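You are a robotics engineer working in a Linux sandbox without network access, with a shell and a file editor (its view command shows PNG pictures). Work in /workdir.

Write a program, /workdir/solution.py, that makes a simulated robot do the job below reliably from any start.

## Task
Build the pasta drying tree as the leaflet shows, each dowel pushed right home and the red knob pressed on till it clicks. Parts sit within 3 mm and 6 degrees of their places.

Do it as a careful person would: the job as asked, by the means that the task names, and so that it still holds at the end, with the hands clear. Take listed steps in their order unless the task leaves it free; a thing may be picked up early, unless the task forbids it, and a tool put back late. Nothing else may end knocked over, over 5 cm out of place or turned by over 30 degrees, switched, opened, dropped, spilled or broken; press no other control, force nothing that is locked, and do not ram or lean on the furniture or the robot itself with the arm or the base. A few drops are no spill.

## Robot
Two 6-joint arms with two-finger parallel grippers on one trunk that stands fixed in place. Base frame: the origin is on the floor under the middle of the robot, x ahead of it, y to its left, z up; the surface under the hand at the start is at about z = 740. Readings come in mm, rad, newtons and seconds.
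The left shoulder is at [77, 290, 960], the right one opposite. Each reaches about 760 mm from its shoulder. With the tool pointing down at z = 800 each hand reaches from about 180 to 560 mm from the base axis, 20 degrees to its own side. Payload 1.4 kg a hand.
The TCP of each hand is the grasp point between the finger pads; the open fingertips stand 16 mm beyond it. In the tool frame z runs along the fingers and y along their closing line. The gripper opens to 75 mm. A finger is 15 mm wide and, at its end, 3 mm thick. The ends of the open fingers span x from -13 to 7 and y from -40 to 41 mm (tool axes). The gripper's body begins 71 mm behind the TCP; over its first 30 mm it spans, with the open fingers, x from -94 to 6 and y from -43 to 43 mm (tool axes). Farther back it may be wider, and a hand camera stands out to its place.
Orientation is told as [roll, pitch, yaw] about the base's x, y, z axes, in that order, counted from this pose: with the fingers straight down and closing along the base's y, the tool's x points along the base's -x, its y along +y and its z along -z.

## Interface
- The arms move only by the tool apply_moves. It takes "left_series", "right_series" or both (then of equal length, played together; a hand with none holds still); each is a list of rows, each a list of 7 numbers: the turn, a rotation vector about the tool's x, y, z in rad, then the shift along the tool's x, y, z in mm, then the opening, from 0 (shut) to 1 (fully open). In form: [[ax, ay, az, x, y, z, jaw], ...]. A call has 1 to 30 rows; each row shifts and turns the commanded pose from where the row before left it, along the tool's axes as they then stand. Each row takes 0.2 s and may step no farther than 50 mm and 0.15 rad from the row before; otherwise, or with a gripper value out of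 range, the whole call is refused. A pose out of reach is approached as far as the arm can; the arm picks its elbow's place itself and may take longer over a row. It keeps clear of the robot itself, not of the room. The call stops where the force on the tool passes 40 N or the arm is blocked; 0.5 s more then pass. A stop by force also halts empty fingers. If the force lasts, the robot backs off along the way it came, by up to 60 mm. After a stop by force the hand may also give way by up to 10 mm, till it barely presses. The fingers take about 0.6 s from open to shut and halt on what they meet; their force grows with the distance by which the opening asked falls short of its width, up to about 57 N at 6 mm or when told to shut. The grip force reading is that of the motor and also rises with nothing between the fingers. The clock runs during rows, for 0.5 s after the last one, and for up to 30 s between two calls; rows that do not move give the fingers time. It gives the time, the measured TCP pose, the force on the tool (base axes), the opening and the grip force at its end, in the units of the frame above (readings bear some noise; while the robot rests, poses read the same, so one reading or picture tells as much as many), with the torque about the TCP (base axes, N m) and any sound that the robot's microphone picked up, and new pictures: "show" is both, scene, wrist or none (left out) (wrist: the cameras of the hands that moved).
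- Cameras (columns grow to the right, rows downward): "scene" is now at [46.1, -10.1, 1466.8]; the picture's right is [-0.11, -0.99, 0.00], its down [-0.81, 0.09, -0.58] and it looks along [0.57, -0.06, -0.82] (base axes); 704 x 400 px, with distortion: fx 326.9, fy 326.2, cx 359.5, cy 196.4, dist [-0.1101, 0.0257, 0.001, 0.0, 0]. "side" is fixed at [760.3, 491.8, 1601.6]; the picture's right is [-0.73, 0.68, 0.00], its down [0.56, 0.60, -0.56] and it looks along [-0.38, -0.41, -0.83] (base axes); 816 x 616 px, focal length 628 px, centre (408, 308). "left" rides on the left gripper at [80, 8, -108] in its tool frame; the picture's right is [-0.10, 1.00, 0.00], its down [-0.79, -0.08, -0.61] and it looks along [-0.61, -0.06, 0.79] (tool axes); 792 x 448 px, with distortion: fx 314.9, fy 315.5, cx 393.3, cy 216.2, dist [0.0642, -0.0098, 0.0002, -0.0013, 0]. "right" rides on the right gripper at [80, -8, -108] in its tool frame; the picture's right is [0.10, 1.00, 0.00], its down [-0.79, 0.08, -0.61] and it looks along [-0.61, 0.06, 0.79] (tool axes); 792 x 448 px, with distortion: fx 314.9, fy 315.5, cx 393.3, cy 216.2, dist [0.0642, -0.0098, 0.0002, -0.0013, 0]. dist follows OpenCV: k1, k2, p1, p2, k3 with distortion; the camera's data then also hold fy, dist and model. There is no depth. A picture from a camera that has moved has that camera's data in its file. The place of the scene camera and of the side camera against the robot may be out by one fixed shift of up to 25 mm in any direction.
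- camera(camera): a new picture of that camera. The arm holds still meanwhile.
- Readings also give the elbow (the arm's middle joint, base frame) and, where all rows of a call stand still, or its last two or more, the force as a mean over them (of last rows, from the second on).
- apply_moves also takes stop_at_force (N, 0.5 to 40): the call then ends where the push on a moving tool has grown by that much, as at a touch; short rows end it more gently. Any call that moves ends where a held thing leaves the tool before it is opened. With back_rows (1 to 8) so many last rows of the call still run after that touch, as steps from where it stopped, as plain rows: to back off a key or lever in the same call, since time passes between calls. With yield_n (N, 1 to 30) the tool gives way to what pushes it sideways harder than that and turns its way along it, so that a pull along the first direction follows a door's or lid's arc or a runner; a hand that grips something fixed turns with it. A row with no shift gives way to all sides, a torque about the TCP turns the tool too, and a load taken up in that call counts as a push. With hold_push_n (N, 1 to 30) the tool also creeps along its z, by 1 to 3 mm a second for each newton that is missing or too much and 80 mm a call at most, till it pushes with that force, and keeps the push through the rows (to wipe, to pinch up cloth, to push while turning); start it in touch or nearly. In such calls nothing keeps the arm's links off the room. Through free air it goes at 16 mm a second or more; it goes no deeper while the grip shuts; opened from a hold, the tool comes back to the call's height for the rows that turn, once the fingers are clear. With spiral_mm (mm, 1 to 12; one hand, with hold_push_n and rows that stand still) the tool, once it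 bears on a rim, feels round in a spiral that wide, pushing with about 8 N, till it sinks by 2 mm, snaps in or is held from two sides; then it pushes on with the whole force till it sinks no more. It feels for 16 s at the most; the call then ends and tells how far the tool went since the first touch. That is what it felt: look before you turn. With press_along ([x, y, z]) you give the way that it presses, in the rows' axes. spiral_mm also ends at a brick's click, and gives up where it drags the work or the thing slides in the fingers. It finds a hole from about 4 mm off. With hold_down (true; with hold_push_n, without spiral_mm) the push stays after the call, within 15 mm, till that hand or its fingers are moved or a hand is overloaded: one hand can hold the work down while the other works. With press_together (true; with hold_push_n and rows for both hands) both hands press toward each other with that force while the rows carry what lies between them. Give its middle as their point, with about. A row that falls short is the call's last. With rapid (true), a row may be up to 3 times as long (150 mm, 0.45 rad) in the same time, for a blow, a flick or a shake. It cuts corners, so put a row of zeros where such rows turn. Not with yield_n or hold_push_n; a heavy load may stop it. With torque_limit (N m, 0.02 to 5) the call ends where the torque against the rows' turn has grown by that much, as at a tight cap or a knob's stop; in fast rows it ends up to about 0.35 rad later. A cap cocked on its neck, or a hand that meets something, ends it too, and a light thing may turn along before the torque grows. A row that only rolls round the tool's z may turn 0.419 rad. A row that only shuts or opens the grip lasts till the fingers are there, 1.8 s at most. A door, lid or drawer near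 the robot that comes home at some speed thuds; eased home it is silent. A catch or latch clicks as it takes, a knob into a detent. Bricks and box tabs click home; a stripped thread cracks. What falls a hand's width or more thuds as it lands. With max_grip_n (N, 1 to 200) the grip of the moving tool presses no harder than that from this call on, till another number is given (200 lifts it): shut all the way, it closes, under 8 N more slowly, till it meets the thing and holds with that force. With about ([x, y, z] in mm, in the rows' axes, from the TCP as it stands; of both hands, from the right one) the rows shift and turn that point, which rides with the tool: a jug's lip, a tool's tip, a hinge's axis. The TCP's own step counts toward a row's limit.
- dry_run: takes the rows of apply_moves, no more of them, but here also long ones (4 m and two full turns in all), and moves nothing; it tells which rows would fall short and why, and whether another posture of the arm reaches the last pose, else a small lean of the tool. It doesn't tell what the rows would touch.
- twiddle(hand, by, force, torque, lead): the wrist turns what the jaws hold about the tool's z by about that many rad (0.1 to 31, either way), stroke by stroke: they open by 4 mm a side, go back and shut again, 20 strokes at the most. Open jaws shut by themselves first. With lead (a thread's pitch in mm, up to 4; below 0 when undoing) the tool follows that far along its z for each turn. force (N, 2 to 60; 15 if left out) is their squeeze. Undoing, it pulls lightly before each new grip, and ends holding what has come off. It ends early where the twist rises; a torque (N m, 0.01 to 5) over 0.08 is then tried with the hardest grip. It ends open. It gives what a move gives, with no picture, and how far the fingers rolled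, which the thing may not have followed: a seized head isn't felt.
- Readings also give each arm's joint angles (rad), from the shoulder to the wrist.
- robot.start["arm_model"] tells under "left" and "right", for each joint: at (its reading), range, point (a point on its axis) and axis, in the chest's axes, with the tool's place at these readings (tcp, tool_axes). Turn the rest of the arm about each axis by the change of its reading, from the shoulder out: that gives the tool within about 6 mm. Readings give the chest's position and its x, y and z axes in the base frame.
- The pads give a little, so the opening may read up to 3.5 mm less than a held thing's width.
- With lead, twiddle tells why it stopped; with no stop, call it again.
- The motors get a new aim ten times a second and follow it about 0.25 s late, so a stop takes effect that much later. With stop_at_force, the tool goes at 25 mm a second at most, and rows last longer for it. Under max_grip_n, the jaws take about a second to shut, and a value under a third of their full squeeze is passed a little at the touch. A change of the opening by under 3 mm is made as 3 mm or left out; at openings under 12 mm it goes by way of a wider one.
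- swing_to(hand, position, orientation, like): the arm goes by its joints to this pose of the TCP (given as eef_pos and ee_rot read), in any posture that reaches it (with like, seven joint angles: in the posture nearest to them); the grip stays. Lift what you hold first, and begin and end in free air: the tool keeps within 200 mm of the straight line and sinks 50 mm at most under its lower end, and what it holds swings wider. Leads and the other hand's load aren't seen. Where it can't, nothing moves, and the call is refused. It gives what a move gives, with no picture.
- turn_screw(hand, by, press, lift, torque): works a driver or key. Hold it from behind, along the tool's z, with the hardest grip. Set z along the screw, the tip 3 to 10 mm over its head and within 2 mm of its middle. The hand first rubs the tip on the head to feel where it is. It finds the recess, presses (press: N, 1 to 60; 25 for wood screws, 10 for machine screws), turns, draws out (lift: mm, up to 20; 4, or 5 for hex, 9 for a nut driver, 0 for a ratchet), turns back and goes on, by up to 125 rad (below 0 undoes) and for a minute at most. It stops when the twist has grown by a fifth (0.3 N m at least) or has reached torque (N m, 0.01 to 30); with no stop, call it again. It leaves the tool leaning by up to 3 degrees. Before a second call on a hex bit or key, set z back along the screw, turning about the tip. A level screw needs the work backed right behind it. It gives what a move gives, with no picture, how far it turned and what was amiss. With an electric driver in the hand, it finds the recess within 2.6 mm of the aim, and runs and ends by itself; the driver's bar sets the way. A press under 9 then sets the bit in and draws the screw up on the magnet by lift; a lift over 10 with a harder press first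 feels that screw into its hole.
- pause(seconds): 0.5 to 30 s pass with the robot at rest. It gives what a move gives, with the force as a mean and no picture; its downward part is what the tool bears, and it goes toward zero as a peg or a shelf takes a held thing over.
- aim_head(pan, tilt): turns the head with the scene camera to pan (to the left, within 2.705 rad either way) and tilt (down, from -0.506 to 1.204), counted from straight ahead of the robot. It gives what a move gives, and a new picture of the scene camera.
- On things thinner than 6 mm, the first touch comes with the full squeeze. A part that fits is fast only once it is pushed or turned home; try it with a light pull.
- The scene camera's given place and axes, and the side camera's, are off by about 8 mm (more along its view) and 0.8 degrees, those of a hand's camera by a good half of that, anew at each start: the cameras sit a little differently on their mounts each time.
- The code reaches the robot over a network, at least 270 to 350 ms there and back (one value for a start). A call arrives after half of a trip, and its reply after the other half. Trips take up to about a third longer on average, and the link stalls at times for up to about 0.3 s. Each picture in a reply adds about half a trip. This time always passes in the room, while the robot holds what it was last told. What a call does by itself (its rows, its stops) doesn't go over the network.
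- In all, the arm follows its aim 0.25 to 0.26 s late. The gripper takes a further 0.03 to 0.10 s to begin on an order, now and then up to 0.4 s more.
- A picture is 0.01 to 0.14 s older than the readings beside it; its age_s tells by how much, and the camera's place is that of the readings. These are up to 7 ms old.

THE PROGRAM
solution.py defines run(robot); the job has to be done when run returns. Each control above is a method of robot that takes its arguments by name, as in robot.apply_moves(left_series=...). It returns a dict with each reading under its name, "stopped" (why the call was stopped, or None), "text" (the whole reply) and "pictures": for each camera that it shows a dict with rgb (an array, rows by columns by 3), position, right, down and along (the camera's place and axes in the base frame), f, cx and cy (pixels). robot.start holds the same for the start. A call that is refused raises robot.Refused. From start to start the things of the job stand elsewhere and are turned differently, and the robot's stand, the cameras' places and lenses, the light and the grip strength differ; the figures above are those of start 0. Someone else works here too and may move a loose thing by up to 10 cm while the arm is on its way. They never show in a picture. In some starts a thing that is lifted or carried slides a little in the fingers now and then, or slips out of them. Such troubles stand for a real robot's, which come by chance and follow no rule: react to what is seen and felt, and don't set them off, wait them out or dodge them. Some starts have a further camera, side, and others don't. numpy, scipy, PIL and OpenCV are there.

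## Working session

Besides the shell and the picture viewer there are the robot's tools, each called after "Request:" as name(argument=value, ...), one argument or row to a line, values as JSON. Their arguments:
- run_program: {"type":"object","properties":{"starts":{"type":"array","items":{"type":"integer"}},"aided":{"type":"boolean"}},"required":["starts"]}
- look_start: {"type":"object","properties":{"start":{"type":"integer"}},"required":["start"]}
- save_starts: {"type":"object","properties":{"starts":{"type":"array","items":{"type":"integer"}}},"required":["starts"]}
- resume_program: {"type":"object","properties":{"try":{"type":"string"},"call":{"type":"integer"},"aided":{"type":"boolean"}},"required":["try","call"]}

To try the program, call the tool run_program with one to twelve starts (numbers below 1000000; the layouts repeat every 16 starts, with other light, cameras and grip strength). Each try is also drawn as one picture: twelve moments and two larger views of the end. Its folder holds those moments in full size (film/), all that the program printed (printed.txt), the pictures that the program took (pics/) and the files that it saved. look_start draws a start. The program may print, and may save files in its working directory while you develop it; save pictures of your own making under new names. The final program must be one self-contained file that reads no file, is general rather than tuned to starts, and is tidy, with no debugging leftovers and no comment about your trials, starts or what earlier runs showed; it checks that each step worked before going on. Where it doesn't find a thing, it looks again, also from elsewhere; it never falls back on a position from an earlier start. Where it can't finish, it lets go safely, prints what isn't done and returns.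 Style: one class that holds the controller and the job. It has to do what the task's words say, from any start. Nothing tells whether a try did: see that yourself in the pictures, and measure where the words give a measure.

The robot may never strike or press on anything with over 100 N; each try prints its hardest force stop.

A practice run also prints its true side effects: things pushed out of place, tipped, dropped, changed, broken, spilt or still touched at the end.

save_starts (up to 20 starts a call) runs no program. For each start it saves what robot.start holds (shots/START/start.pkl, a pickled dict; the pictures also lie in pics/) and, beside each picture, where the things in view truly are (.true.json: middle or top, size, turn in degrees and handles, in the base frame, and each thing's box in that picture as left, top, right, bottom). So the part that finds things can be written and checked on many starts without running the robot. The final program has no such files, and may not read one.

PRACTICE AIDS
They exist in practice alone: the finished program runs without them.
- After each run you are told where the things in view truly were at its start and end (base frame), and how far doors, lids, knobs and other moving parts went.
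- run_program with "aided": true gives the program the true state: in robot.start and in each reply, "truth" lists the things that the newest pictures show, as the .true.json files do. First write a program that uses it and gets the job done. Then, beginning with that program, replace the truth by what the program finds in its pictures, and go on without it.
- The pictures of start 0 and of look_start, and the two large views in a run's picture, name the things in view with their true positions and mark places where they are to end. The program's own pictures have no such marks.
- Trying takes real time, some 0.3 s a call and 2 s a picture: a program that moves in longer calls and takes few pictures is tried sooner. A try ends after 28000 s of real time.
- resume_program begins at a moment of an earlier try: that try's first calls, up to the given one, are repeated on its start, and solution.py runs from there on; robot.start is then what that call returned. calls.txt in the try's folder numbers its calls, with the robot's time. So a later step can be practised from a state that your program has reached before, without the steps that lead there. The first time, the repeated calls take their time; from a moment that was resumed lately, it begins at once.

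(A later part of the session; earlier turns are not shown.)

```bash
cd /workdir/dev; cat src/40* ; cat src/55*
```

```text
# ---------------------------------------------------------------------------------------------- pictures

def view_of(camera, picture):
    """A picture made ready for measuring. Its tone is high on wood and on the knob, and low on the table."""
    axes = Rotation.from_matrix(np.c_[picture['right'], picture['down'], picture['along']]).as_matrix()
    image = cv2.GaussianBlur(np.asarray(picture['rgb'], np.float32), (0, 0), 0.7)
    red, _, blue = np.moveaxis(np.log(image + 15), -1, 0)
    return Box(camera=camera, image=image, tone=red - blue + 0.5 * np.minimum(blue, 4.3),
               given=frame(picture['position'], axes), focal=np.array([picture['f'], picture.get('fy', picture['f'])]),
               centre=np.array([picture['cx'], picture['cy']]) - 0.5, dist=np.asarray(picture.get('dist', np.zeros(5)), float))


def project(view, points):
    """Pixels of points in the camera's frame."""
    depth = np.maximum(points[..., 2], 1e-3)
    x, y = points[..., 0] / depth, points[..., 1] / depth
    k1, k2, p1, p2, k3 = view.dist
    r2 = np.minimum(x * x + y * y, 2.5)
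    gain = 1 + r2 * (k1 + r2 * (k2 + r2 * k3))
    bent = (x * gain + 2 * p1 * x * y + p2 * (r2 + 2 * x * x), y * gain + p1 * (r2 + 2 * y * y) + 2 * p2 * x * y)
    return np.stack(bent, -1) * view.focal + view.centre


def in_picture(view, points, border=4):
    pixels = project(view, points)
    return (points[..., 2] > 45) & np.all((pixels > border) & (pixels < np.array(view.tone.shape[::-1]) - 1 - border), -1)


def sample(image, pixels, method=cv2.INTER_LINEAR):
    """Values of an image at a two-dimensional array of pixels."""
    pixels = np.clip(pixels, -5000, 5000).astype(np.float32)
    return cv2.remap(image, pixels[..., 0], pixels[..., 1], method, borderMode=cv2.BORDER_REPLICATE)


def hidden(points, eye, solids, margin):
    """Which points lie behind one of the solids, grown by margin, as seen from eye."""
    covered = np.zeros(len(points), bool)
    for planes in solids:
        start = planes[:, :3] @ eye + planes[:, 3] - margin
        slope = (points - eye) @ planes[:, :3].T
        cross = -start / np.where(np.abs(slope) < 1e-9, 1e-9, slope)
        covered |= np.where(slope < -1e-9, cross, 0).max(1) < np.where(slope < -1e-9, 1, cross).min(1).clip(None, 1)
    return covered


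def visible(view, points, blockers):
    """Which points of the camera's frame show. blockers: (solids, their pose in that frame, margin)."""
    shown = in_picture(view, points)
    for solids, pose, margin in blockers:
        if shown.any():
            back = inverse(pose)
            shown[shown] = ~hidden(carry(back, points[shown]), back[:3, 3], solids, margin)
    return shown


def outline(view, model, pose, blockers=()):
    """The numbers of a shape's edge samples that show, and which of them lie on its silhouette."""
    sight = inverse(pose)[:3, 3] - model.points
    first, second = np.sum(sight * model.first, 1) > 0, np.sum(sight * model.second, 1) > 0
    picks = np.flatnonzero(np.where(model.smooth, first ^ second, first | second))
    points = model.points[picks] + model.sunk[picks, None] * unit(sight[picks])
    picks = picks[visible(view, carry(pose, points), [(model.solids, pose, -0.05), *blockers])]
    return picks, (first ^ second)[picks]


def trace(view, model, pose, picks):
    """Where edge samples lie in the picture, their outward normals, and how they move with the shape's pose."""
    points = carry(pose, model.points[picks])
    pixels = project(view, points)
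    by_shift = np.stack([project(view, points + 0.01 * axis) - pixels for axis in (X, Y, Z)], -1) * 100
    along = unit(np.einsum('nij,nj->ni', by_shift, model.tangents[picks] @ pose[:3, :3].T))
    outward = np.einsum('nij,nj->ni', by_shift, (model.first[picks] + model.second[picks]) @ pose[:3, :3].T)
    normals = np.c_[-along[:, 1], along[:, 0]]
    normals *= np.where(np.sum(outward * normals, 1) < 0, -1, 1)[:, None]
    return Box(pixels=pixels, normals=normals, scale=view.focal[0] / points[:, 2],
               slopes=np.concatenate([by_shift, np.cross(points[:, None], by_shift)], -1))


def edges_near(view, line, reach):
    """For each sample the three strongest edges within reach.

    Gives their offsets along its normal and, from 0 to 1, how clear they are and how much like wood on their inner side.
    """
    steps = np.arange(-reach - 2, reach + 2.01, 0.5)
    across = line.pixels[:, None] + steps[:, None] * line.normals[:, None]
    along = (line.normals[:, ::-1] * (1, -1))[:, None]
    profile = sum(sample(view.image, across + side * along, cv2.INTER_CUBIC) for side in (-1.5, 0, 1.5)).clip(0) / 3
    slope = length(profile[:, 4:-2] - profile[:, 2:-4])
    before, middle, after = slope[:, :-2], slope[:, 1:-1], slope[:, 2:]
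    peaks = np.where((middle > before) & (middle >= after), middle, 0)
    places = steps[4:-4] + 0.25 * (before - after) / np.minimum(before - 2 * middle + after, -1e-6)
    warmth = np.log((profile[:, :-8, 0] + 5) / (profile[:, :-8, 2] + 5))
    peaks, places, warmth = (np.take_along_axis(values, np.argsort(-peaks, 1)[:, :3], 1) for values in (peaks, places, warmth))
    strength = peaks * np.clip(110 / (profile.mean((1, 2)) + 25), 0.9, 2.2)[:, None]
    trust = np.clip(strength / 14 - 0.15, 0, 1) * (0.7 + 0.3 * strength / (strength[:, :1] + 1e-6))
    return places, trust, np.clip(0.3 + 3.5 * warmth, 0.3, 1)


def contrast(tone, inner, outer):
    """From -1 to 1: how much more like wood the inner pixels are than the outer ones; 0 where the tone is blanked."""
    return np.nan_to_num(np.tanh((sample(tone, inner) - sample(tone, outer)) / 0.4))


def relief(view, tone, inner, outer):
    """Like contrast, but for wood that lies on wood: where the outer pixels are blanked, any change of shade counts."""
    inside, outside = (np.log(sample(view.image, pixels) + 15) for pixels in (inner, outer))
    shade = np.tanh(length(inside - outside) / 0.4) * np.sign(inside[..., 0] - inside[..., 2] - 0.2)
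    return np.where(np.isnan(sample(tone, outer)), 0.5 * shade, contrast(tone, inner, outer))


def ridge(view, tone, inner, outer):
    """Like contrast, but for a thin rod: how much brighter wood at the inner pixels is than what lies on both sides."""
    middle, *sides = (np.log(sample(view.image, pixels) + 15) for pixels in (inner, outer, 2 * inner - outer))
    height = np.tanh((middle[..., 0] - np.maximum(*sides)[..., 0]).clip(0) / 0.25) * (middle[..., 0] - middle[..., 2] > 0.15)
    return np.where(np.isnan(sample(tone, inner)), 0.1 * height, 1.3 * height - 0.3)


def scan(view, eye, rate, thing, stances, spots):
    """Tries a thing in every stance on every spot; gives each spot's best pose and how its silhouette is rated."""
    back, model, scores = inverse(eye), thing.rough, []
    gap = min(7.0, thing.boxes[0][1].min() + 1.5)
    for stance in stances:
        points = carry(stance, model.points) + spots[:, None]
        tangents, first, second = (v @ stance[:3, :3].T for v in (model.tangents, model.first, model.second))
        sight = eye[:3, 3] - points
        rim = (np.sum(sight * first, -1) > 0) ^ (np.sum(sight * second, -1) > 0)
        used = rim.any(0)
        outward = unit(np.cross(tangents[used], sight[:, used]))
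        outward *= gap * np.sign(np.sum(outward * (first + second)[used], -1, keepdims=True))
        inner, outer = (project(view, carry(back, points[:, used] + side * outward)) for side in (-0.7, 1))
        scores.append(np.sum(rate(inner, outer) * rim[:, used], 1) / rim.sum(1))
    return frame(spots) @ stances[np.argmax(scores, 0)], np.max(scores, 0)


def patches(mask, share=1.0):
    """The largest patch of a mask, and those that have at least this share of its size."""
    labels = cv2.connectedComponents(cv2.morphologyEx(mask.astype(np.uint8), cv2.MORPH_OPEN, np.ones((3, 3))))[1]
    sizes = np.bincount(labels[labels > 0], minlength=1)
    return (sizes >= max(share * sizes.max(), 1))[labels]


def blank(view, eye, tone, thing, pose):
    """Blanks the part of a tone picture that a thing covers."""
    cover = np.zeros(tone.shape, np.uint8)
    for centre, half in thing.boxes:
        corners = carry(inverse(eye) @ pose @ centre, slab(-1, 1, -1, 1, -1, 1) * half)
        cv2.fillConvexPoly(cover, cv2.convexHull(project(view, corners).clip(-5000, 5000).round().astype(np.int32)), 1)
    tone[cover > 0] = np.nan


def darkness(view, thing, pose, blockers=()):
    """How dark the picture is where a thing at this pose (in the camera's frame) has its holes, summed over them."""
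    total = 0.0
    for pit in thing.pits:
        mouth = pose @ pit
        facing = -unit(mouth[:3, 3]) @ mouth[:3, 2]
        points = carry(mouth, np.array([(0, 0, 0.2), (16, 0, 0.2), (-16, 0, 0.2)]))
        if facing > 0.2 and visible(view, points[:1], blockers)[0]:
            hole, *beside = np.log(sample(view.image, project(view, points)[None])[0, :, 0] + 10)
            total += np.clip(np.mean(beside) - hole, 0, 1.5) - 0.25
    return total


    # ------------------------------------------------------------------------------------------ finding things

    def find_table(self, view):
        """Finds the table top by its colour, and the leaflet as the large grey patch that stands on it."""
        x, y = np.meshgrid(np.arange(100, 1100, 10.0), np.arange(-900, 900, 10.0), indexing='ij')
        cells = np.stack([x, y, np.full(x.shape, TABLE)], -1)
        points = carry(inverse(self.pose('scene')), cells)
        colour = np.log(sample(cv2.blur(view.image, (3, 3)), project(view, points)) + 5)
        hue = colour - colour.mean(-1, keepdims=True)
        usual = np.median(hue[(x > 300) & (x < 600) & (y > -400) & (y < 200)], 0)
        alike = length(hue - usual) < max(0.08, 0.55 * length(usual))
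        self.table = ConvexHull(cells[patches(alike & in_picture(view, points), 0.04)][:, :2]).equations
        patch = cells[patches(~alike & (hue[..., 0] - hue[..., 2] < 0.35) & (self.inside_table(cells) > 0) & (x > 400))]
        if len(patch) > 60:
            angles = np.arange(-45, 46, 2) * DEGREE
            depths = patch[:, :2] @ np.array([np.cos(angles), np.sin(angles)])
            fronts = depths < np.percentile(depths, 2, axis=0) + 15
            best = np.argmax(fronts.sum(0))
            self.spot('leaflet', frame(patch[fronts[:, best]].mean(0)) @ spin(Z, angles[best]) @ shift(x=-10), view)

    def inside_table(self, points):
        """How far points lie inside the table's edge."""
        return -(points[..., :2] @ self.table[:, :2].T + self.table[:, 2]).max(-1)

    def on_table(self, points):
        """Whether points may lie on the table, whose near edge the robot's plate hides from the head."""
        return np.maximum(self.inside_table(points), self.inside_table(points + 50 * X)) > -15

    def search(self, view, tone, thing, way, fallen=False):
        """Tries a thing in one stance all over the table, a fallen one also on the bars: gives poses and scores, the best first."""
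        eye, middle = self.pose(view.camera), carry(way.pose, thing.middle)
        x, y = np.meshgrid(np.arange(100, 1000, thing.pitch), np.arange(-850, 850, thing.pitch))
        cells = np.stack([x, y, np.full(x.shape, TABLE)], -1)
        for name in [name for name in BARS if fallen and name in self.things()]:
            apart = np.abs(carry(inverse(self.pose(name)), cells))
            cells[np.all(apart[..., :2] < KINDS[name].boxes[0][1][:2], -1), 2] = TABLE + BAR_HEIGHT
        points = carry(inverse(eye), cells + middle[2] * Z)
        pixels = project(view, points)
        red, green, blue = np.moveaxis(np.log(sample(cv2.blur(view.image, (3, 3)), pixels) + 5), -1, 0)
        likely = red - green > 0.55 if thing is KNOB else red - blue > 0.2
        leaflet = [blocker for name, blocker in self.blockers(view.camera).items() if name == 'leaflet']
        shown = visible(view, points.reshape(-1, 3), leaflet).reshape(likely.shape)
        free = np.isfinite(sample(tone, pixels)) | (cells[..., 2] > TABLE)
        tall = middle[2] > BAR_HEIGHT
        if tall:
            free |= self.clearance(np.pad(cells, ((0, 0), (0, 0), (0, 1)))[..., None, :] + (0, 0, 10, 0), self.layout()) > 15
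        spots = cells[likely & shown & free & self.on_table(cells)]
        rate = partial(ridge if thing is DOWEL else relief, view, tone) if fallen or tall else partial(contrast, tone)
        turned = spin(Z, way.turns) @ shift(*-middle[:2]) @ way.pose
        found = [scan(view, eye, rate, thing, turned, spots[first:first + 500]) for first in range(0, len(spots), 500)]
        poses, scores = (np.concatenate(part) for part in zip((frame()[None], [-1]), *found))
        order = np.argsort(-scores)
        return poses[order], scores[order]

    def has_fallen(self, name):
        return name in self.left_at and (name in self.dropped or name in self.seats)

    def touches(self, name, pose):
        return self.clearance(place_balls(pose, KINDS[name].balls), self.layout(name)) < 6

    def imagine(self, name, pose, view):
        """Tries a part near this pose on a copy of the filter: gives how well it fits a picture, from 0 to 2, and where."""
        guess = copy(self)
        for field in ('values', 'parents', 'slots', 'covariance', 'lost', 'unchecked'):
            setattr(guess, field, copy(getattr(self, field)))
        guess.lost.update(other for other in self.loose() if other == LOOKALIKES.get(name) and length((self.pose(other) - pose)[:3, 3]) < 20)
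        guess.spot(name, pose, view)
        sights = guess.sights([view], [name])
        guess.fit(sights)
        eye, middle = self.pose(view.camera), carry(pose, KINDS[name].middle)
        ray = eye[:3, :3] @ carry(inverse(guess.pose(view.camera)) @ guess.pose(name), KINDS[name].middle)
        moved = np.clip(eye[:3, 3] + ray * (middle[2] - eye[2, 3]) / ray[2] - middle, -60, 60)
        return guess.merit(sights) + guess.judge(sights).get(name, 0), frame(moved) @ pose

    def places(self, view, tone, name):
        """Where a picture may show a lost part, in the ways in which it may rest: ratings and poses."""
        thing, found, fallen = KINDS[name], [], self.has_fallen(name)
        for way in STANCES[name][:1 if 'rack' in self.lost else None]:
            poses, scores = self.search(view, tone, thing, way, fallen)
            middles = carry(poses, thing.middle)
            if fallen:
                scores -= (length(poses[:, :3, 3] - self.left_at[name]) / 1000) ** 2
            for _ in range(1 if fallen or way is not STANCES[name][0] else 4):
                best, score = np.argmax(scores), scores.max()
                pose = poses[best]
                if self.parents.get('cross') == name:
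                    turn = heading(pose[:3, 0]) - heading(self.pose(name)[:3, 0])
                    pose = pose @ spin(Z, wrapped(turn, np.pi / 2) - turn)
                if score > (0.5 if name == 'knob' and not fallen else 0.3) and (not way.propped or self.touches(name, pose)):
                    for fit, place in (self.imagine(name, each, view) for each in pose @ way.alike):
                        found.append((2 * score + fit - 0.3 * self.refutations(name, place), place))
                scores[length(middles - middles[best]) < 35] = -1
            if not fallen and any(rating > 2.6 for rating, _ in found):
                break
        return found

    def refutations(self, name, pose):
        """How often a close look has shown that a part does not lie like this."""
        return sum(length(pose[:3, 2] - bad[:3, 2]) < 0.5 and length(carry(pose - bad, KINDS[name].middle)) < 60
                   for other, bad in self.refuted if other == name)

    def assign(self, view, names):
        """Enters lost parts that look alike at the places that suit them best, taken together."""
        tone, choices = self.unexplained(view), []
        if 'rack' not in self.lost:
            blank(view, self.pose(view.camera), tone, RACK, self.pose('rack'))
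        options = [[(name, *place) for place in self.places(view, tone, name)] + [None] for name in names]
        for choice in ([entry for entry in choice if entry] for choice in product(*options)):
            balls = [place_balls(pose, KINDS[name].balls) for name, _, pose in choice]
            if len(balls) < 2 or gap_to_balls(*balls) > -12:
                choices.append((sum(rating - 1.2 for _, rating, _ in choice), choice))
        if hasattr(self, 'verbose'): self.verbose(options)
        for name, _, pose in max(choices, key=lambda choice: choice[0])[1]:
            self.spot(name, pose, view)

    def spot(self, name, pose, view):
        """Enters a thing at a pose from a picture, so that it shares that camera's error. A fallen one may lean on another."""
        thing, eye = KINDS[name], self.pose(view.camera)
        doubt = level_spread(pose, 8, (20, 20, 12 if name in POSTS and stands(pose) else 3))
        ray = unit(carry(inverse(pose), eye[:3, 3]) - thing.middle)
        doubt[:3, :3] += np.outer(ray, ray) * 300 ** 2
        self.put(name, view.camera, inverse(eye) @ pose, doubt)
        self.hang(name, None)
        self.lost.discard(name)
        self.unchecked.add(name)
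        if name in DOWELS and not self.racked(pose):
            self.rest(name, self.draped(name), 8)
        else:
            leans = (self.has_fallen(name) or name in POSTS and not stands(pose)) and self.touches(name, pose)
            self.rest(name, self.pose(name), (3 if name in DOWELS else 15) if leans else 0.2)

    def rest(self, name, pose, doubt):
        """Tells the filter that a thing lies as high and as level as at this pose."""
        self.pin(name, None, pose, level_spread(pose, (1e3, 1e3, doubt), (doubt / 2, doubt / 2, 1e3)))

    def draped(self, name):
        """The pose in which a dowel would come to rest on what lies beneath it."""
        pose, heights = self.pose(name), TABLE + np.arange(70, 4, -1)
        turns = spin(unit(np.cross(Z, pose[:3, 2])), np.arcsin(pose[2, 2]) + np.arange(-24, 25) * DEGREE)
        poses = shift(*carry(pose, DOWEL.middle)[:2], heights)[:, None] @ turns @ frame(axes=pose[:3, :3]) @ frame(-DOWEL.middle)
        balls = place_balls(poses, np.array([(0, 0, z, 4.9) for z in np.arange(2, DOWEL_LENGTH, 4)]))
        beneath = {other: shift(z=-NOTCHES * (other == 'rack')) @ place for other, place in self.layout(name).items()
                   if place[2, 3] < TABLE + 80 and other not in POSTS}
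        gaps = [(balls[..., 2] - balls[..., 3]).min(-1) - TABLE, *gaps_to_things(balls, beneath)]
        falls = np.cumprod(np.min(gaps, 0) > 0, 0).sum(0)
        return poses[falls.max() - 1, round(np.flatnonzero(falls == falls.max()).mean())]

    def bed(self, name):
        """Tells the filter what a fallen part lies on: the table, unless it was seen to lie on something else."""
        pose = self.pose(name)
        height = carry(pose, KINDS[name].fine.points)[:, 2].min() - TABLE
        if name in DOWELS and not self.racked(pose):
            pose = self.draped(name)
            self.rest(name, pose, 0.3 if carry(pose, DOWEL.middle)[2] < TABLE + 5.5 else 3)
        elif height < 10 and name not in DOWELS:
            self.loosen(name, spread(abs(height), 0))
            self.rest(name, shift(z=-height) @ pose, 0.3)

    def jog(self, name, shift_doubt, turn_doubt):
        """Allows for a thing's having slid on the table."""
        self.loosen(name, level_spread(self.pose(name), (shift_doubt, shift_doubt, 0), (0, 0, turn_doubt)))

    def refit(self, name, views):
        """Looks for a held part that may have slid between the pads, from several first guesses. Gives its support."""
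        sights, values, covariance, fits = self.sights(views, [name]), self.values, self.covariance, []
        if not sights:
            return 1.0
        lengthwise = spread(np.where(KINDS[name].boxes[0][1] > 40, 6, 0.3), 0.3)
        turns = [0] if name == 'knob' else np.arange(-18, 19, 6) * DEGREE
        for turn, slack in [(0, 0)] + [(turn, 1) for turn in turns]:
            self.values, self.covariance = {**values, name: spin(Y, turn) @ values[name]}, covariance.copy()
            turned = adjoint(inverse(self.values[name]))
            for doubt in (turned @ spread((6, 0.5, 6), (1, 4, 1)) @ turned.T, lengthwise) if slack else [0]:
                self.loosen(name, doubt)
                self.fit(sights)
            merit, support = self.merit(sights), self.judge(sights).get(name, 1)
            fits.append((merit + 0.3 * support - 0.08 * slack, support, self.values, self.covariance))
            if not slack and min(merit, support) > 0.75:
                break
        _, support, *best = max(fits, key=lambda fit: fit[0])
        self.values, self.covariance = best if support > FOUND else (values, covariance)
        return support

    def rattle(self):
        """Allows for the joined parts' having moved within the play of their joints."""
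        for name, join in self.placed.items():
            self.loosen(name if self.parents[name] == join.base else join.base, join.wobble ** 2 * spread(0.8, (0.5, 0.5, 1.2)))
            self.pin(name, join.base, self.seats[name], spread(0.35, (0.9, 0.9, 3.0)))

    def loose(self):
        return [name for name in self.parts() if self.parents[name] is None]

    def strays(self):
        """The parts that may have gone elsewhere: the loose ones, and those that fell over their seats."""
        return [name for name in self.parts() if self.parents[name] is None or name in self.dropped and self.on_seat(name)]

    def missing(self):
        return [name for name in self.lost if KINDS[name].tracked]

    def on_seat(self, name):
        """Whether a part was last known on its seat, but not yet found to be home."""
        return name in self.seats and name not in self.placed and self.parents[name] in KINDS

    def unexplained(self, view):
        """A picture's tone, blanked where it shows things that are accounted for."""
        tone = view.tone.copy()
        for name in KINDS:
            if name in self.parts() or self.on_seat(name) and self.parents[name] in self.parts():
                blank(view, self.pose(view.camera), tone, KINDS[name], self.pose(name))
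        return tone

    def pick_out(self, view):
        """Looks in one picture for all the parts that are lost. While the tree is lost, its parts would pass for others."""
        missing = ['foot'] if 'foot' in self.lost and self.parents.get('cross') == 'foot' else self.missing()
        for group in (BARS, POSTS, ['knob']):
            self.assign(view, [name for name in group if name in missing])
        if 'foot' not in self.lost:
            self.pick_out_dowels(view, [name for name in DOWELS if name in missing])
        for name in [name for name in KINDS if name in missing and name not in self.lost]:
            self.doubt(self.see([view], [name]), [name])
            self.jog(name, 1.5, 0.5)
        if 'rack' in self.lost and not self.lost.intersection(DOWELS):
            poses = np.array([self.origins.get(name, self.pose(name)) for name in DOWELS])
            self.spot('rack', shift(*carry(poses, DOWEL.middle).mean(0)[:2], TABLE) @ spin(Z, heading(poses[0, :3, 2])), view)

    def racked(self, pose):
        """Whether a dowel at this pose lies across both rails of its rest. They all do at the first look."""
        if 'rack' in self.lost:
            return True
        pose = inverse(self.pose('rack')) @ pose
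        return abs(pose[0, 2]) > 0.99 and np.all(np.abs(carry(pose, DOWEL.middle)[:2]) < (30, 160))

    def pick_out_dowels(self, view, names):
        """Enters these lost dowels as far as a picture shows them, on their rest or wherever they have fallen."""
        if not names:
            return
        later = 'rack' not in self.lost
        poses, scores = self.search(view, self.unexplained(view), DOWEL, ON_RACK, later)
        poses = poses[scores > (0.35 if later else 0.45)]
        for name in names:
            if len(poses):
                self.spot(name, poses[0], view)
                apart = np.abs(carry(inverse(poses[0]), carry(poses, DOWEL.middle)) - DOWEL.middle)
                poses = poses[(apart[:, 1] > (12 if later else 25)) | (apart[:, 2] > 150)]

    def doubt(self, seen, names):
        """Gives up those of the named things that were not where they should have shown."""
        self.lost.update(self.unseen(names, seen))
```

```bash
cd /workdir/dev; cat src/50*
```

```text
# ---------------------------------------------------------------------------------------------- the job

ARM_ERROR = np.diag((np.array([1.5, 1.5, 1.5, 2.0, 2.0, 3.0]) * DEGREE) ** 2)
ARM_PLAY = spread(1.8, 0.45)
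READING_NOISE = spread(0.4, 0.1)
BEST_SITE = np.array([400.0, -60.0])
HEIGHTS = {'plain': BAR_HEIGHT, 'drilled': BAR_HEIGHT + PLAIN_HEIGHT, 'knob': BAR_HEIGHT + PLAIN_HEIGHT + DRILLED_HEIGHT}
SITE_RADIUS = 165.0                # round the post, the table has to be free for the base to turn
KEEP_OFF = {'plain': 175.0, 'drilled': 175.0, 'knob': 270.0}   # nearer to the site, a part is in the way or out of reach
PUSH_HEADING = 103 * DEGREE        # where a hole points while its dowel is pushed in
LIGHT_PUSH, STRONGEST_PUSH = 4.5, 33.0   # N
LONGEST_LEAD = 0.43                # rad; a joint that lags farther behind its aim counts as blocked
FOUND = 0.42                       # the least support with which a thing counts as seen
TRIES = 6
LOOKOUTS = (('right', (480, -330, 870)), ('left', (480, 330, 870)), ('right', (480, -60, 870)), ('left', (480, 60, 870)))
PUSHER, HOLDER = 'left', 'right'


class Job:
    """Sees, plans and moves. A step that fails raises RuntimeError and is tried again after a fresh look."""

    def __init__(self, robot):
        self.robot = robot
        self.values, self.parents, self.slots, self.covariance = {}, {}, {}, np.zeros((0, 0))
        self.joints, self.gap, self.force, self.bracket = {}, {}, {}, {}
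        self.lost, self.unchecked, self.table, self.site = set(KINDS), set(), None, None
        self.taken, self.seats, self.placed, self.bad_holds, self.snapped = {}, {}, {}, [], False
        self.dropped, self.left_at, self.refuted, self.origins = set(), {}, [], {}
        self.put('stand', None, frame(), spread(15, 0))
        self.put('neck', 'stand', frame(), spread(0, 0))
        self.put('scene', 'neck', frame(), spread((6, 6, 10), 0.7))
        for hand in HANDS:
            self.put(f'{hand} arm', None, np.zeros(6), ARM_ERROR)
            self.put(f'{hand} hand', f'{hand} arm', frame(), ARM_PLAY)
        self.read(robot.start)
        for hand in HANDS:
            given = view_of(hand, robot.start['pictures'][hand]).given
            self.bracket[hand] = inverse(arm_at(hand, self.joints[hand]).tool) @ given
            self.put(hand, f'{hand} hand', self.bracket[hand], spread(4, 0.35))
        self.aim = dict(self.joints)
        self.trim = {hand: np.zeros(6) for hand in HANDS}
        self.jaw = dict.fromkeys(HANDS, FULL_GAP)

    # ------------------------------------------------------------------------------------------ the filter
    # Every camera, hand and thing is a node whose value is its pose on its parent; an arm's value is the
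    # error of its joint readings. The covariance covers small changes of all the values.

    def put(self, name, parent, value, doubt):
        """Sets a node anew, forgetting what was known of it."""
        if name not in self.slots:
            self.slots[name] = slice(len(self.covariance), len(self.covariance) + 6)
            self.covariance = np.pad(self.covariance, (0, 6))
        slot = self.slots[name]
        self.covariance[slot], self.covariance[:, slot] = 0, 0
        self.covariance[slot, slot] = doubt
        self.values[name], self.parents[name] = value, parent

    def loosen(self, name, doubt):
        self.covariance[self.slots[name], self.slots[name]] += doubt

    def locate(self, name):
        """A node's pose in the base frame, and how that moves with the values."""
        if name is None:
            return frame(), np.zeros((6, len(self.covariance)))
        pose, slopes = self.locate(self.parents[name])
        if name.endswith(' arm'):
            hand = name.split()[0]
            arm = arm_at(hand, self.joints[hand] + self.values[name])
            slopes[:, self.slots[name]] = np.c_[np.cross(arm.points, arm.axes), arm.axes].T
            return arm.tool, slopes
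        pose = pose @ self.values[name]
        slopes[:, self.slots[name]] = adjoint(pose)
        return pose, slopes

    def pose(self, name):
        return self.locate(name)[0]

    def lineage(self, name):
        return [] if name is None else [name, *self.lineage(self.parents[name])]

    def things(self):
        return [name for name in KINDS if name in self.values and not self.lost.intersection(self.lineage(name))]

    def parts(self):
        return [name for name in self.things() if KINDS[name].tracked]

    def riders(self, name):
        """The things that ride on a hand or on a thing, that thing included."""
        return [other for other in self.things() if name in self.lineage(other)]

    def hang(self, name, parent):
        """Makes a node ride on another parent from now on."""
        (pose, slopes), (base, base_slopes) = self.locate(name), self.locate(parent)
        change = np.eye(len(self.covariance))
        change[self.slots[name]] = adjoint(inverse(pose)) @ (slopes - base_slopes)
        self.covariance = change @ self.covariance @ change.T
        self.values[name], self.parents[name] = twist(twist_of(inverse(base) @ pose)), parent

    def uproot(self, name, parent):
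        """Hangs one of several joined parts on another parent, and the rest of them on that part."""
        chain = [node for node in self.lineage(name) if node in KINDS]
        for node, below in zip(chain, [parent] + chain):
            self.hang(node, below)

    def relabel(self, name, twin):
        """Takes a thing to lie turned in a way that leaves its outline as it is."""
        change = np.eye(len(self.covariance))
        change[self.slots[name], self.slots[name]] = adjoint(inverse(twin))
        self.covariance = change @ self.covariance @ change.T
        self.values[name] = self.values[name] @ twin

    def stepped(self, values, step):
        return {name: value + step[self.slots[name]] if value.ndim == 1 else value @ twist(step[self.slots[name]])
                for name, value in values.items()}

    def pin(self, name, base, place, doubt):
        """Tells the filter that a node lies at place on base, within this doubt."""
        (pose, slopes), (base_pose, base_slopes) = self.locate(name), self.locate(base)
        slopes = adjoint(inverse(pose)) @ (slopes - base_slopes)
        gain = self.covariance @ slopes.T @ np.linalg.inv(slopes @ self.covariance @ slopes.T + doubt)
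        self.values = self.stepped(self.values, gain @ twist_of(inverse(pose) @ base_pose @ place))
        self.covariance = self.covariance - gain @ slopes @ self.covariance

    def read(self, reply):
        for hand in HANDS:
            axes = Rotation.from_euler('xyz', reply[f'{hand}_ee_rot']).as_matrix()
            self.note_posture(hand, frame(reply[f'{hand}_eef_pos'], axes) @ hand_down())
            self.gap[hand], self.force[hand] = reply[f'{hand}_finger_gap'], np.array(reply[f'{hand}_wrist_force'])

    def note_posture(self, hand, tool):
        """Takes a reading of the tool's pose; the farther the arm has gone, the less is known of its play."""
        joints = joints_at(hand, tool)
        way = length(joints - self.joints.get(hand, joints))
        self.joints[hand] = joints
        if way > 1e-3:
            name, kept = f'{hand} hand', np.exp(-way / 0.8)
            self.values[name] = twist(kept * twist_of(self.values[name]))
            self.covariance[self.slots[name]] *= kept
            self.covariance[:, self.slots[name]] *= kept
            self.loosen(name, (1 - kept ** 2) * ARM_PLAY + READING_NOISE * min(1.0, way / 0.01))

    # ------------------------------------------------------------------------------------------ seeing

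    def photo(self, camera):
        view = view_of(camera, self.robot.camera(camera=camera)['pictures'][camera])
        if camera == 'scene':
            self.values['neck'] = view.given
        return view

    def blockers(self, camera, eye=None):
        """All that may stand in a camera's way, by name: solids, their pose in the camera's frame, and a margin."""
        back = inverse(self.pose(camera) if eye is None else eye)
        found = {name: (KINDS[name].fine.solids, back @ self.pose(name), 0.8) for name in self.things()}
        found['plate'] = (PLATE_SOLIDS, back @ ROBOT_PLATE[0], 0.0)
        for hand in HANDS:
            if hand == camera:
                found[f'{hand} hand'] = (gripper_solids(self.gap[hand])[2:], inverse(self.values[hand]), 1.0)
            else:
                found[f'{hand} hand'] = (gripper_solids(self.gap[hand]), back @ self.pose(f'{hand} hand'), 3.0)
                for k, link in enumerate(arm_at(hand, self.joints[hand]).links[1:4]):
                    found[f'{hand} link {k}'] = (LINK_SOLIDS[k], back @ link, 0.0)
        return found

    def lay(self, sights, root, anew):
        """Lays each sight's edges into its picture; anew also works out which show. Seams between parts have no say."""
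        blockers = {camera: self.blockers(camera) for camera in {s.view.camera for s in sights}} if anew else None
        for sight in sights:
            (eye, eye_slopes), (pose, slopes) = self.locate(sight.view.camera), self.locate(sight.name)
            pose = inverse(eye) @ pose
            if anew:
                others = {name: blocker for name, blocker in blockers[sight.view.camera].items() if name != sight.name}
                sight.picks, sight.rim = outline(sight.view, sight.model, pose, others.values())
                sight.say = np.where(sight.rim, 1, 0.1)
                for solids, place, _ in [others[name] for name in BARS + POSTS if name in others and sight.name in KINDS]:
                    seam = within(solids, carry(inverse(place) @ pose, sight.model.points[sight.picks]), 4.0)
                    sight.rim[seam], sight.say[seam] = False, 0
            sight.line = trace(sight.view, sight.model, pose, sight.picks)
            sight.modes = adjoint(inverse(eye)) @ (slopes - eye_slopes) @ root
        return [sight for sight in sights if len(sight.picks)]

    def hunt(self, sights):
        """A coarse search along the filter's main doubts for the step that best lays the silhouettes on wood."""
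        stride = max(1, sum(sight.rim.sum() for sight in sights) // 200)
        rims = [(s, np.flatnonzero(s.rim)[::stride]) for s in sights if s.rim.any()]
        moves = [s.line.slopes[picks].reshape(-1, 6) @ s.modes for s, picks in rims]
        if not moves:
            return 0.0
        _, sizes, modes = np.linalg.svd(np.vstack(moves) / np.sqrt(sum(map(len, moves)) / 2), full_matrices=False)
        modes = modes[sizes > 1.0][:8].T
        if not modes.size:
            return 0.0
        random, mean, root = np.random.default_rng(0), np.zeros(modes.shape[1]), 1.3 * np.eye(modes.shape[1])
        for gap, count in ((5, 5000), (4, 2000), (3, 1000), (2.5, 800), (2, 600), (1.5, 600)):
            tries = mean + random.standard_normal((count, len(mean))) @ root.T
            scores = -0.3 * np.sum(tries ** 2, 1)
            for (sight, picks), move in zip(rims, moves):
                pixels = sight.line.pixels[picks] + (tries @ (move @ modes).T).reshape(count, -1, 2)
                reach = gap * sight.line.normals[picks] * (0.5 if sight.view.camera == 'scene' else 1)
                scores += contrast(sight.view.tone, pixels - reach, pixels + reach).sum(1)
            best, weights = tries[np.argsort(-scores)[:30]], np.linspace(1, 0.1, 30) ** 2
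            mean = np.average(best, 0, weights)
            root = np.linalg.cholesky(1.5 * np.atleast_2d(np.cov(best.T, aweights=weights)) + 0.03 * root @ root.T)
        return modes @ best[:5].mean(0)

    def settle(self, sights, prior, root, total, widths):
        """Draws the edges home from a first guess, trusting ever narrower bands of pixels round them."""
        for number, width in enumerate(widths):
            self.values = self.stepped(prior, root @ total)
            shown = self.lay(sights, root, number == 0)
            for sight in shown:
                sight.width = max(0.5, width * (0.6 if sight.view.camera == 'scene' else 1))
                sight.offsets, sight.clear, wooden = edges_near(sight.view, sight.line, max(5, round(2 * sight.width)))
                sight.trust = sight.clear * (wooden if sight.name in KINDS else 1)
                sight.slopes = np.einsum('nij,ni->nj', sight.line.slopes, sight.line.normals)
                sight.density = np.clip(np.r_[length(np.diff(sight.line.pixels, axis=0)), 3] / 3, 0.2, 1)
            step = np.zeros(len(total))
            for _ in range(3):
                information, pull, score = np.eye(len(total)), -total, 0.0
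                for sight in shown:
                    weights, offsets = self.match(sight, sight.slopes @ (sight.modes @ step))
                    information = information + sight.modes.T @ (sight.slopes.T * weights @ sight.slopes) @ sight.modes
                    pull = pull + sight.modes.T @ (sight.slopes.T @ (weights * offsets))
                    score += weights.sum()
                step = np.linalg.solve(information, pull)
            total = total + step
        return Box(total=total, information=information, score=score - 0.5 * total @ total)

    def fit(self, sights):
        """Updates the filter with the edges of these sights, and notes on each which of them were found."""
        sizes, axes = np.linalg.eigh(self.covariance)
        root = axes[:, sizes > 1e-12] * np.sqrt(sizes[sizes > 1e-12])
        prior, still = self.values, np.zeros(root.shape[1])
        guesses = [still, still + self.hunt(self.lay(sights, root, True))]
        best = max((self.settle(sights, prior, root, guess, (4, 3, 2, 1.4, 1)) for guess in guesses), key=lambda fit: fit.score)
        best = self.settle(sights, prior, root, best.total, (1, 0.7, 0.5, 0.5))
        self.values = self.stepped(prior, root @ best.total)
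        self.covariance = root @ np.linalg.solve(best.information, root.T)

    @staticmethod
    def match(sight, expected):
        """Picks for each sample the edge that agrees best with the offset expected; gives weights and offsets."""
        sight.errors = np.abs(sight.offsets - expected[:, None])
        agreement = sight.trust / (1 + (sight.errors / (1.5 * sight.width)) ** 2) ** 2
        best = (np.arange(len(expected)), np.argmax(agreement, 1))
        return agreement[best] * sight.density / max(1.0, sight.width) ** 2, sight.offsets[best]

    @staticmethod
    def merit(sights):
        """How closely the fitted silhouettes lie on edges of wood, from 0 to 1; every picture has about the same say."""
        found, count = 1.5, 2.5
        for sight in [sight for sight in sights if len(sight.picks)]:
            weights = sight.density * sight.rim * min(1, 25 / (sight.density @ sight.rim + 1))
            found, count = found + weights @ (sight.trust / (1 + (sight.errors / 2) ** 4)).max(1), count + weights.sum()
        return found / count

    def support(self, name, sights):
        """The share of a thing's edges that was found, for that way of moving it in which the share is least."""
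        middle, found, expected, count = self.pose(name) @ frame(KINDS[name].middle), 0, 0, 25
        for sight in sights:
            slopes = sight.slopes @ adjoint(inverse(self.pose(sight.view.camera)) @ middle) / sight.line.scale[:, None]
            glare = sample(sight.view.image, sight.line.pixels[None])[0].min(-1) > 240
            weights = sight.density * sight.say * np.where(glare, 0.2, 1)
            hits = np.any((sight.errors < np.clip(2.5 * sight.line.scale, 2, 5)[:, None]) & (sight.clear > 0.15), 1)
            found, expected = found + slopes.T * (weights * hits) @ slopes, expected + slopes.T * weights @ slopes
            count += weights.sum()
        slight = 0.02 * count * np.diag([1, 1, 1, 1600, 1600, 1600])
        return np.linalg.eigvals(np.linalg.solve(expected + slight, found + slight)).real.min()

    def sights(self, views, names):
        return [Box(view=view, name=name, model=KINDS[name].fine) for view in views for name in names
                if in_picture(view, carry(inverse(self.pose(view.camera)) @ self.pose(name), KINDS[name].balls[:, :3]), -40).any()]

    def judge(self, sights):
        """The support of each thing of which enough shows in these fitted sights."""
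        shown = {name: [sight for sight in sights if sight.name == name and len(sight.picks)] for name in KINDS}
        return {name: self.support(name, own) for name, own in shown.items() if sum(sight.density.sum() for sight in own) > 8}

    def see(self, views, names=None):
        """Fits the things to the pictures, leaving out those that are not where they were. Gives their support."""
        sights = self.sights(views, self.parts() if names is None else names)
        before, seen = (self.values, self.covariance), {}
        while sights:
            for in_own_hand in (True, False):
                group = [sight for sight in sights if (sight.name in self.riders(f'{sight.view.camera} hand')) == in_own_hand]
                if group:
                    self.fit(group)
            seen.update(self.judge(sights))
            if all(seen.get(sight.name, 1) > FOUND for sight in sights):
                break
            self.values, self.covariance = before
            sights = [sight for sight in sights if seen.get(sight.name, 0) > FOUND]
        return seen

    def find_mount(self, hand, views):
        """Finds where a hand's camera sits, from the edges of the open fingers."""
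        model, mount = finger_marks(self.gap[hand]), self.bracket[hand]
        moves = np.column_stack(mesh(*[np.arange(-12, 12.1, 1.5)] * 3))
        scores = np.zeros(len(moves))
        for view in views:
            normals, image = trace(view, model, inverse(mount), slice(None)).normals, np.log(view.image + 15)
            for batch in np.array_split(np.arange(len(moves)), 10):
                pixels = project(view, carry(inverse(mount), model.points - moves[batch, None]))
                profile = np.array([sample(image, pixels + step * normals) for step in range(-3, 4)])
                scores[batch] += np.minimum(length(profile[2:] - profile[:-2]).max(0), 0.25).mean(1)
        self.put(hand, f'{hand} hand', frame(moves[np.argmax(scores)]) @ mount, spread(1.5, 0.35))
        self.fit([Box(view=view, name=f'{hand} hand', model=model) for view in views])
        self.loosen(hand, spread(0.3, 0.1))

    def likenesses(self, name):
        """The turns of a part that cannot be told apart from afar: a post's sides and ends, the ways a knob may lie."""
        pose, ball = self.pose(name), shift(z=KNOB_CENTRE)
        if name == 'knob':
            rolled = spin(Z, np.arange(0, 360, 6) * DEGREE) @ frame(axes=ROLLED[:3, :3])
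            return inverse(pose) @ frame((pose @ ball)[:3, 3]) @ np.vstack([frame()[None], rolled]) @ inverse(ball)
        if stands(pose):
            return spin(Z, np.arange(0, 360 if name in POSTS else 1, 4) * DEGREE)
        if name not in POSTS:
            return np.array([frame(), end_for_end(KINDS[name])])
        shifts, rolls = mesh(np.arange(-30, 31, 2), np.arange(0, 360, 45) * DEGREE)
        return np.vstack([flip @ shift(z=shifts) @ spin(Z, rolls) for flip in (frame(), end_for_end(KINDS[name]))])

    def find_turn(self, name, view):
        """Finds from its finer edges and its holes how a part is turned."""
        thing, turns = KINDS[name], self.likenesses(name)
        blockers = [blocker for other, blocker in self.blockers(view.camera).items() if other != name]
        scores = np.zeros(len(turns))
        for k, pose in enumerate(inverse(self.pose(view.camera)) @ self.pose(name) @ turns):
            picks, _ = outline(view, thing.fine, pose, blockers)
            if len(picks):
                offsets, trust, _ = edges_near(view, trace(view, thing.fine, pose, picks), 2)
                scores[k] = np.sum((trust / (1 + offsets ** 2)).max(1) - 0.2) + 30 * darkness(view, thing, pose, blockers)
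        self.relabel(name, turns[np.argmax(scores)])
        self.jog(name, 1, 3)
```

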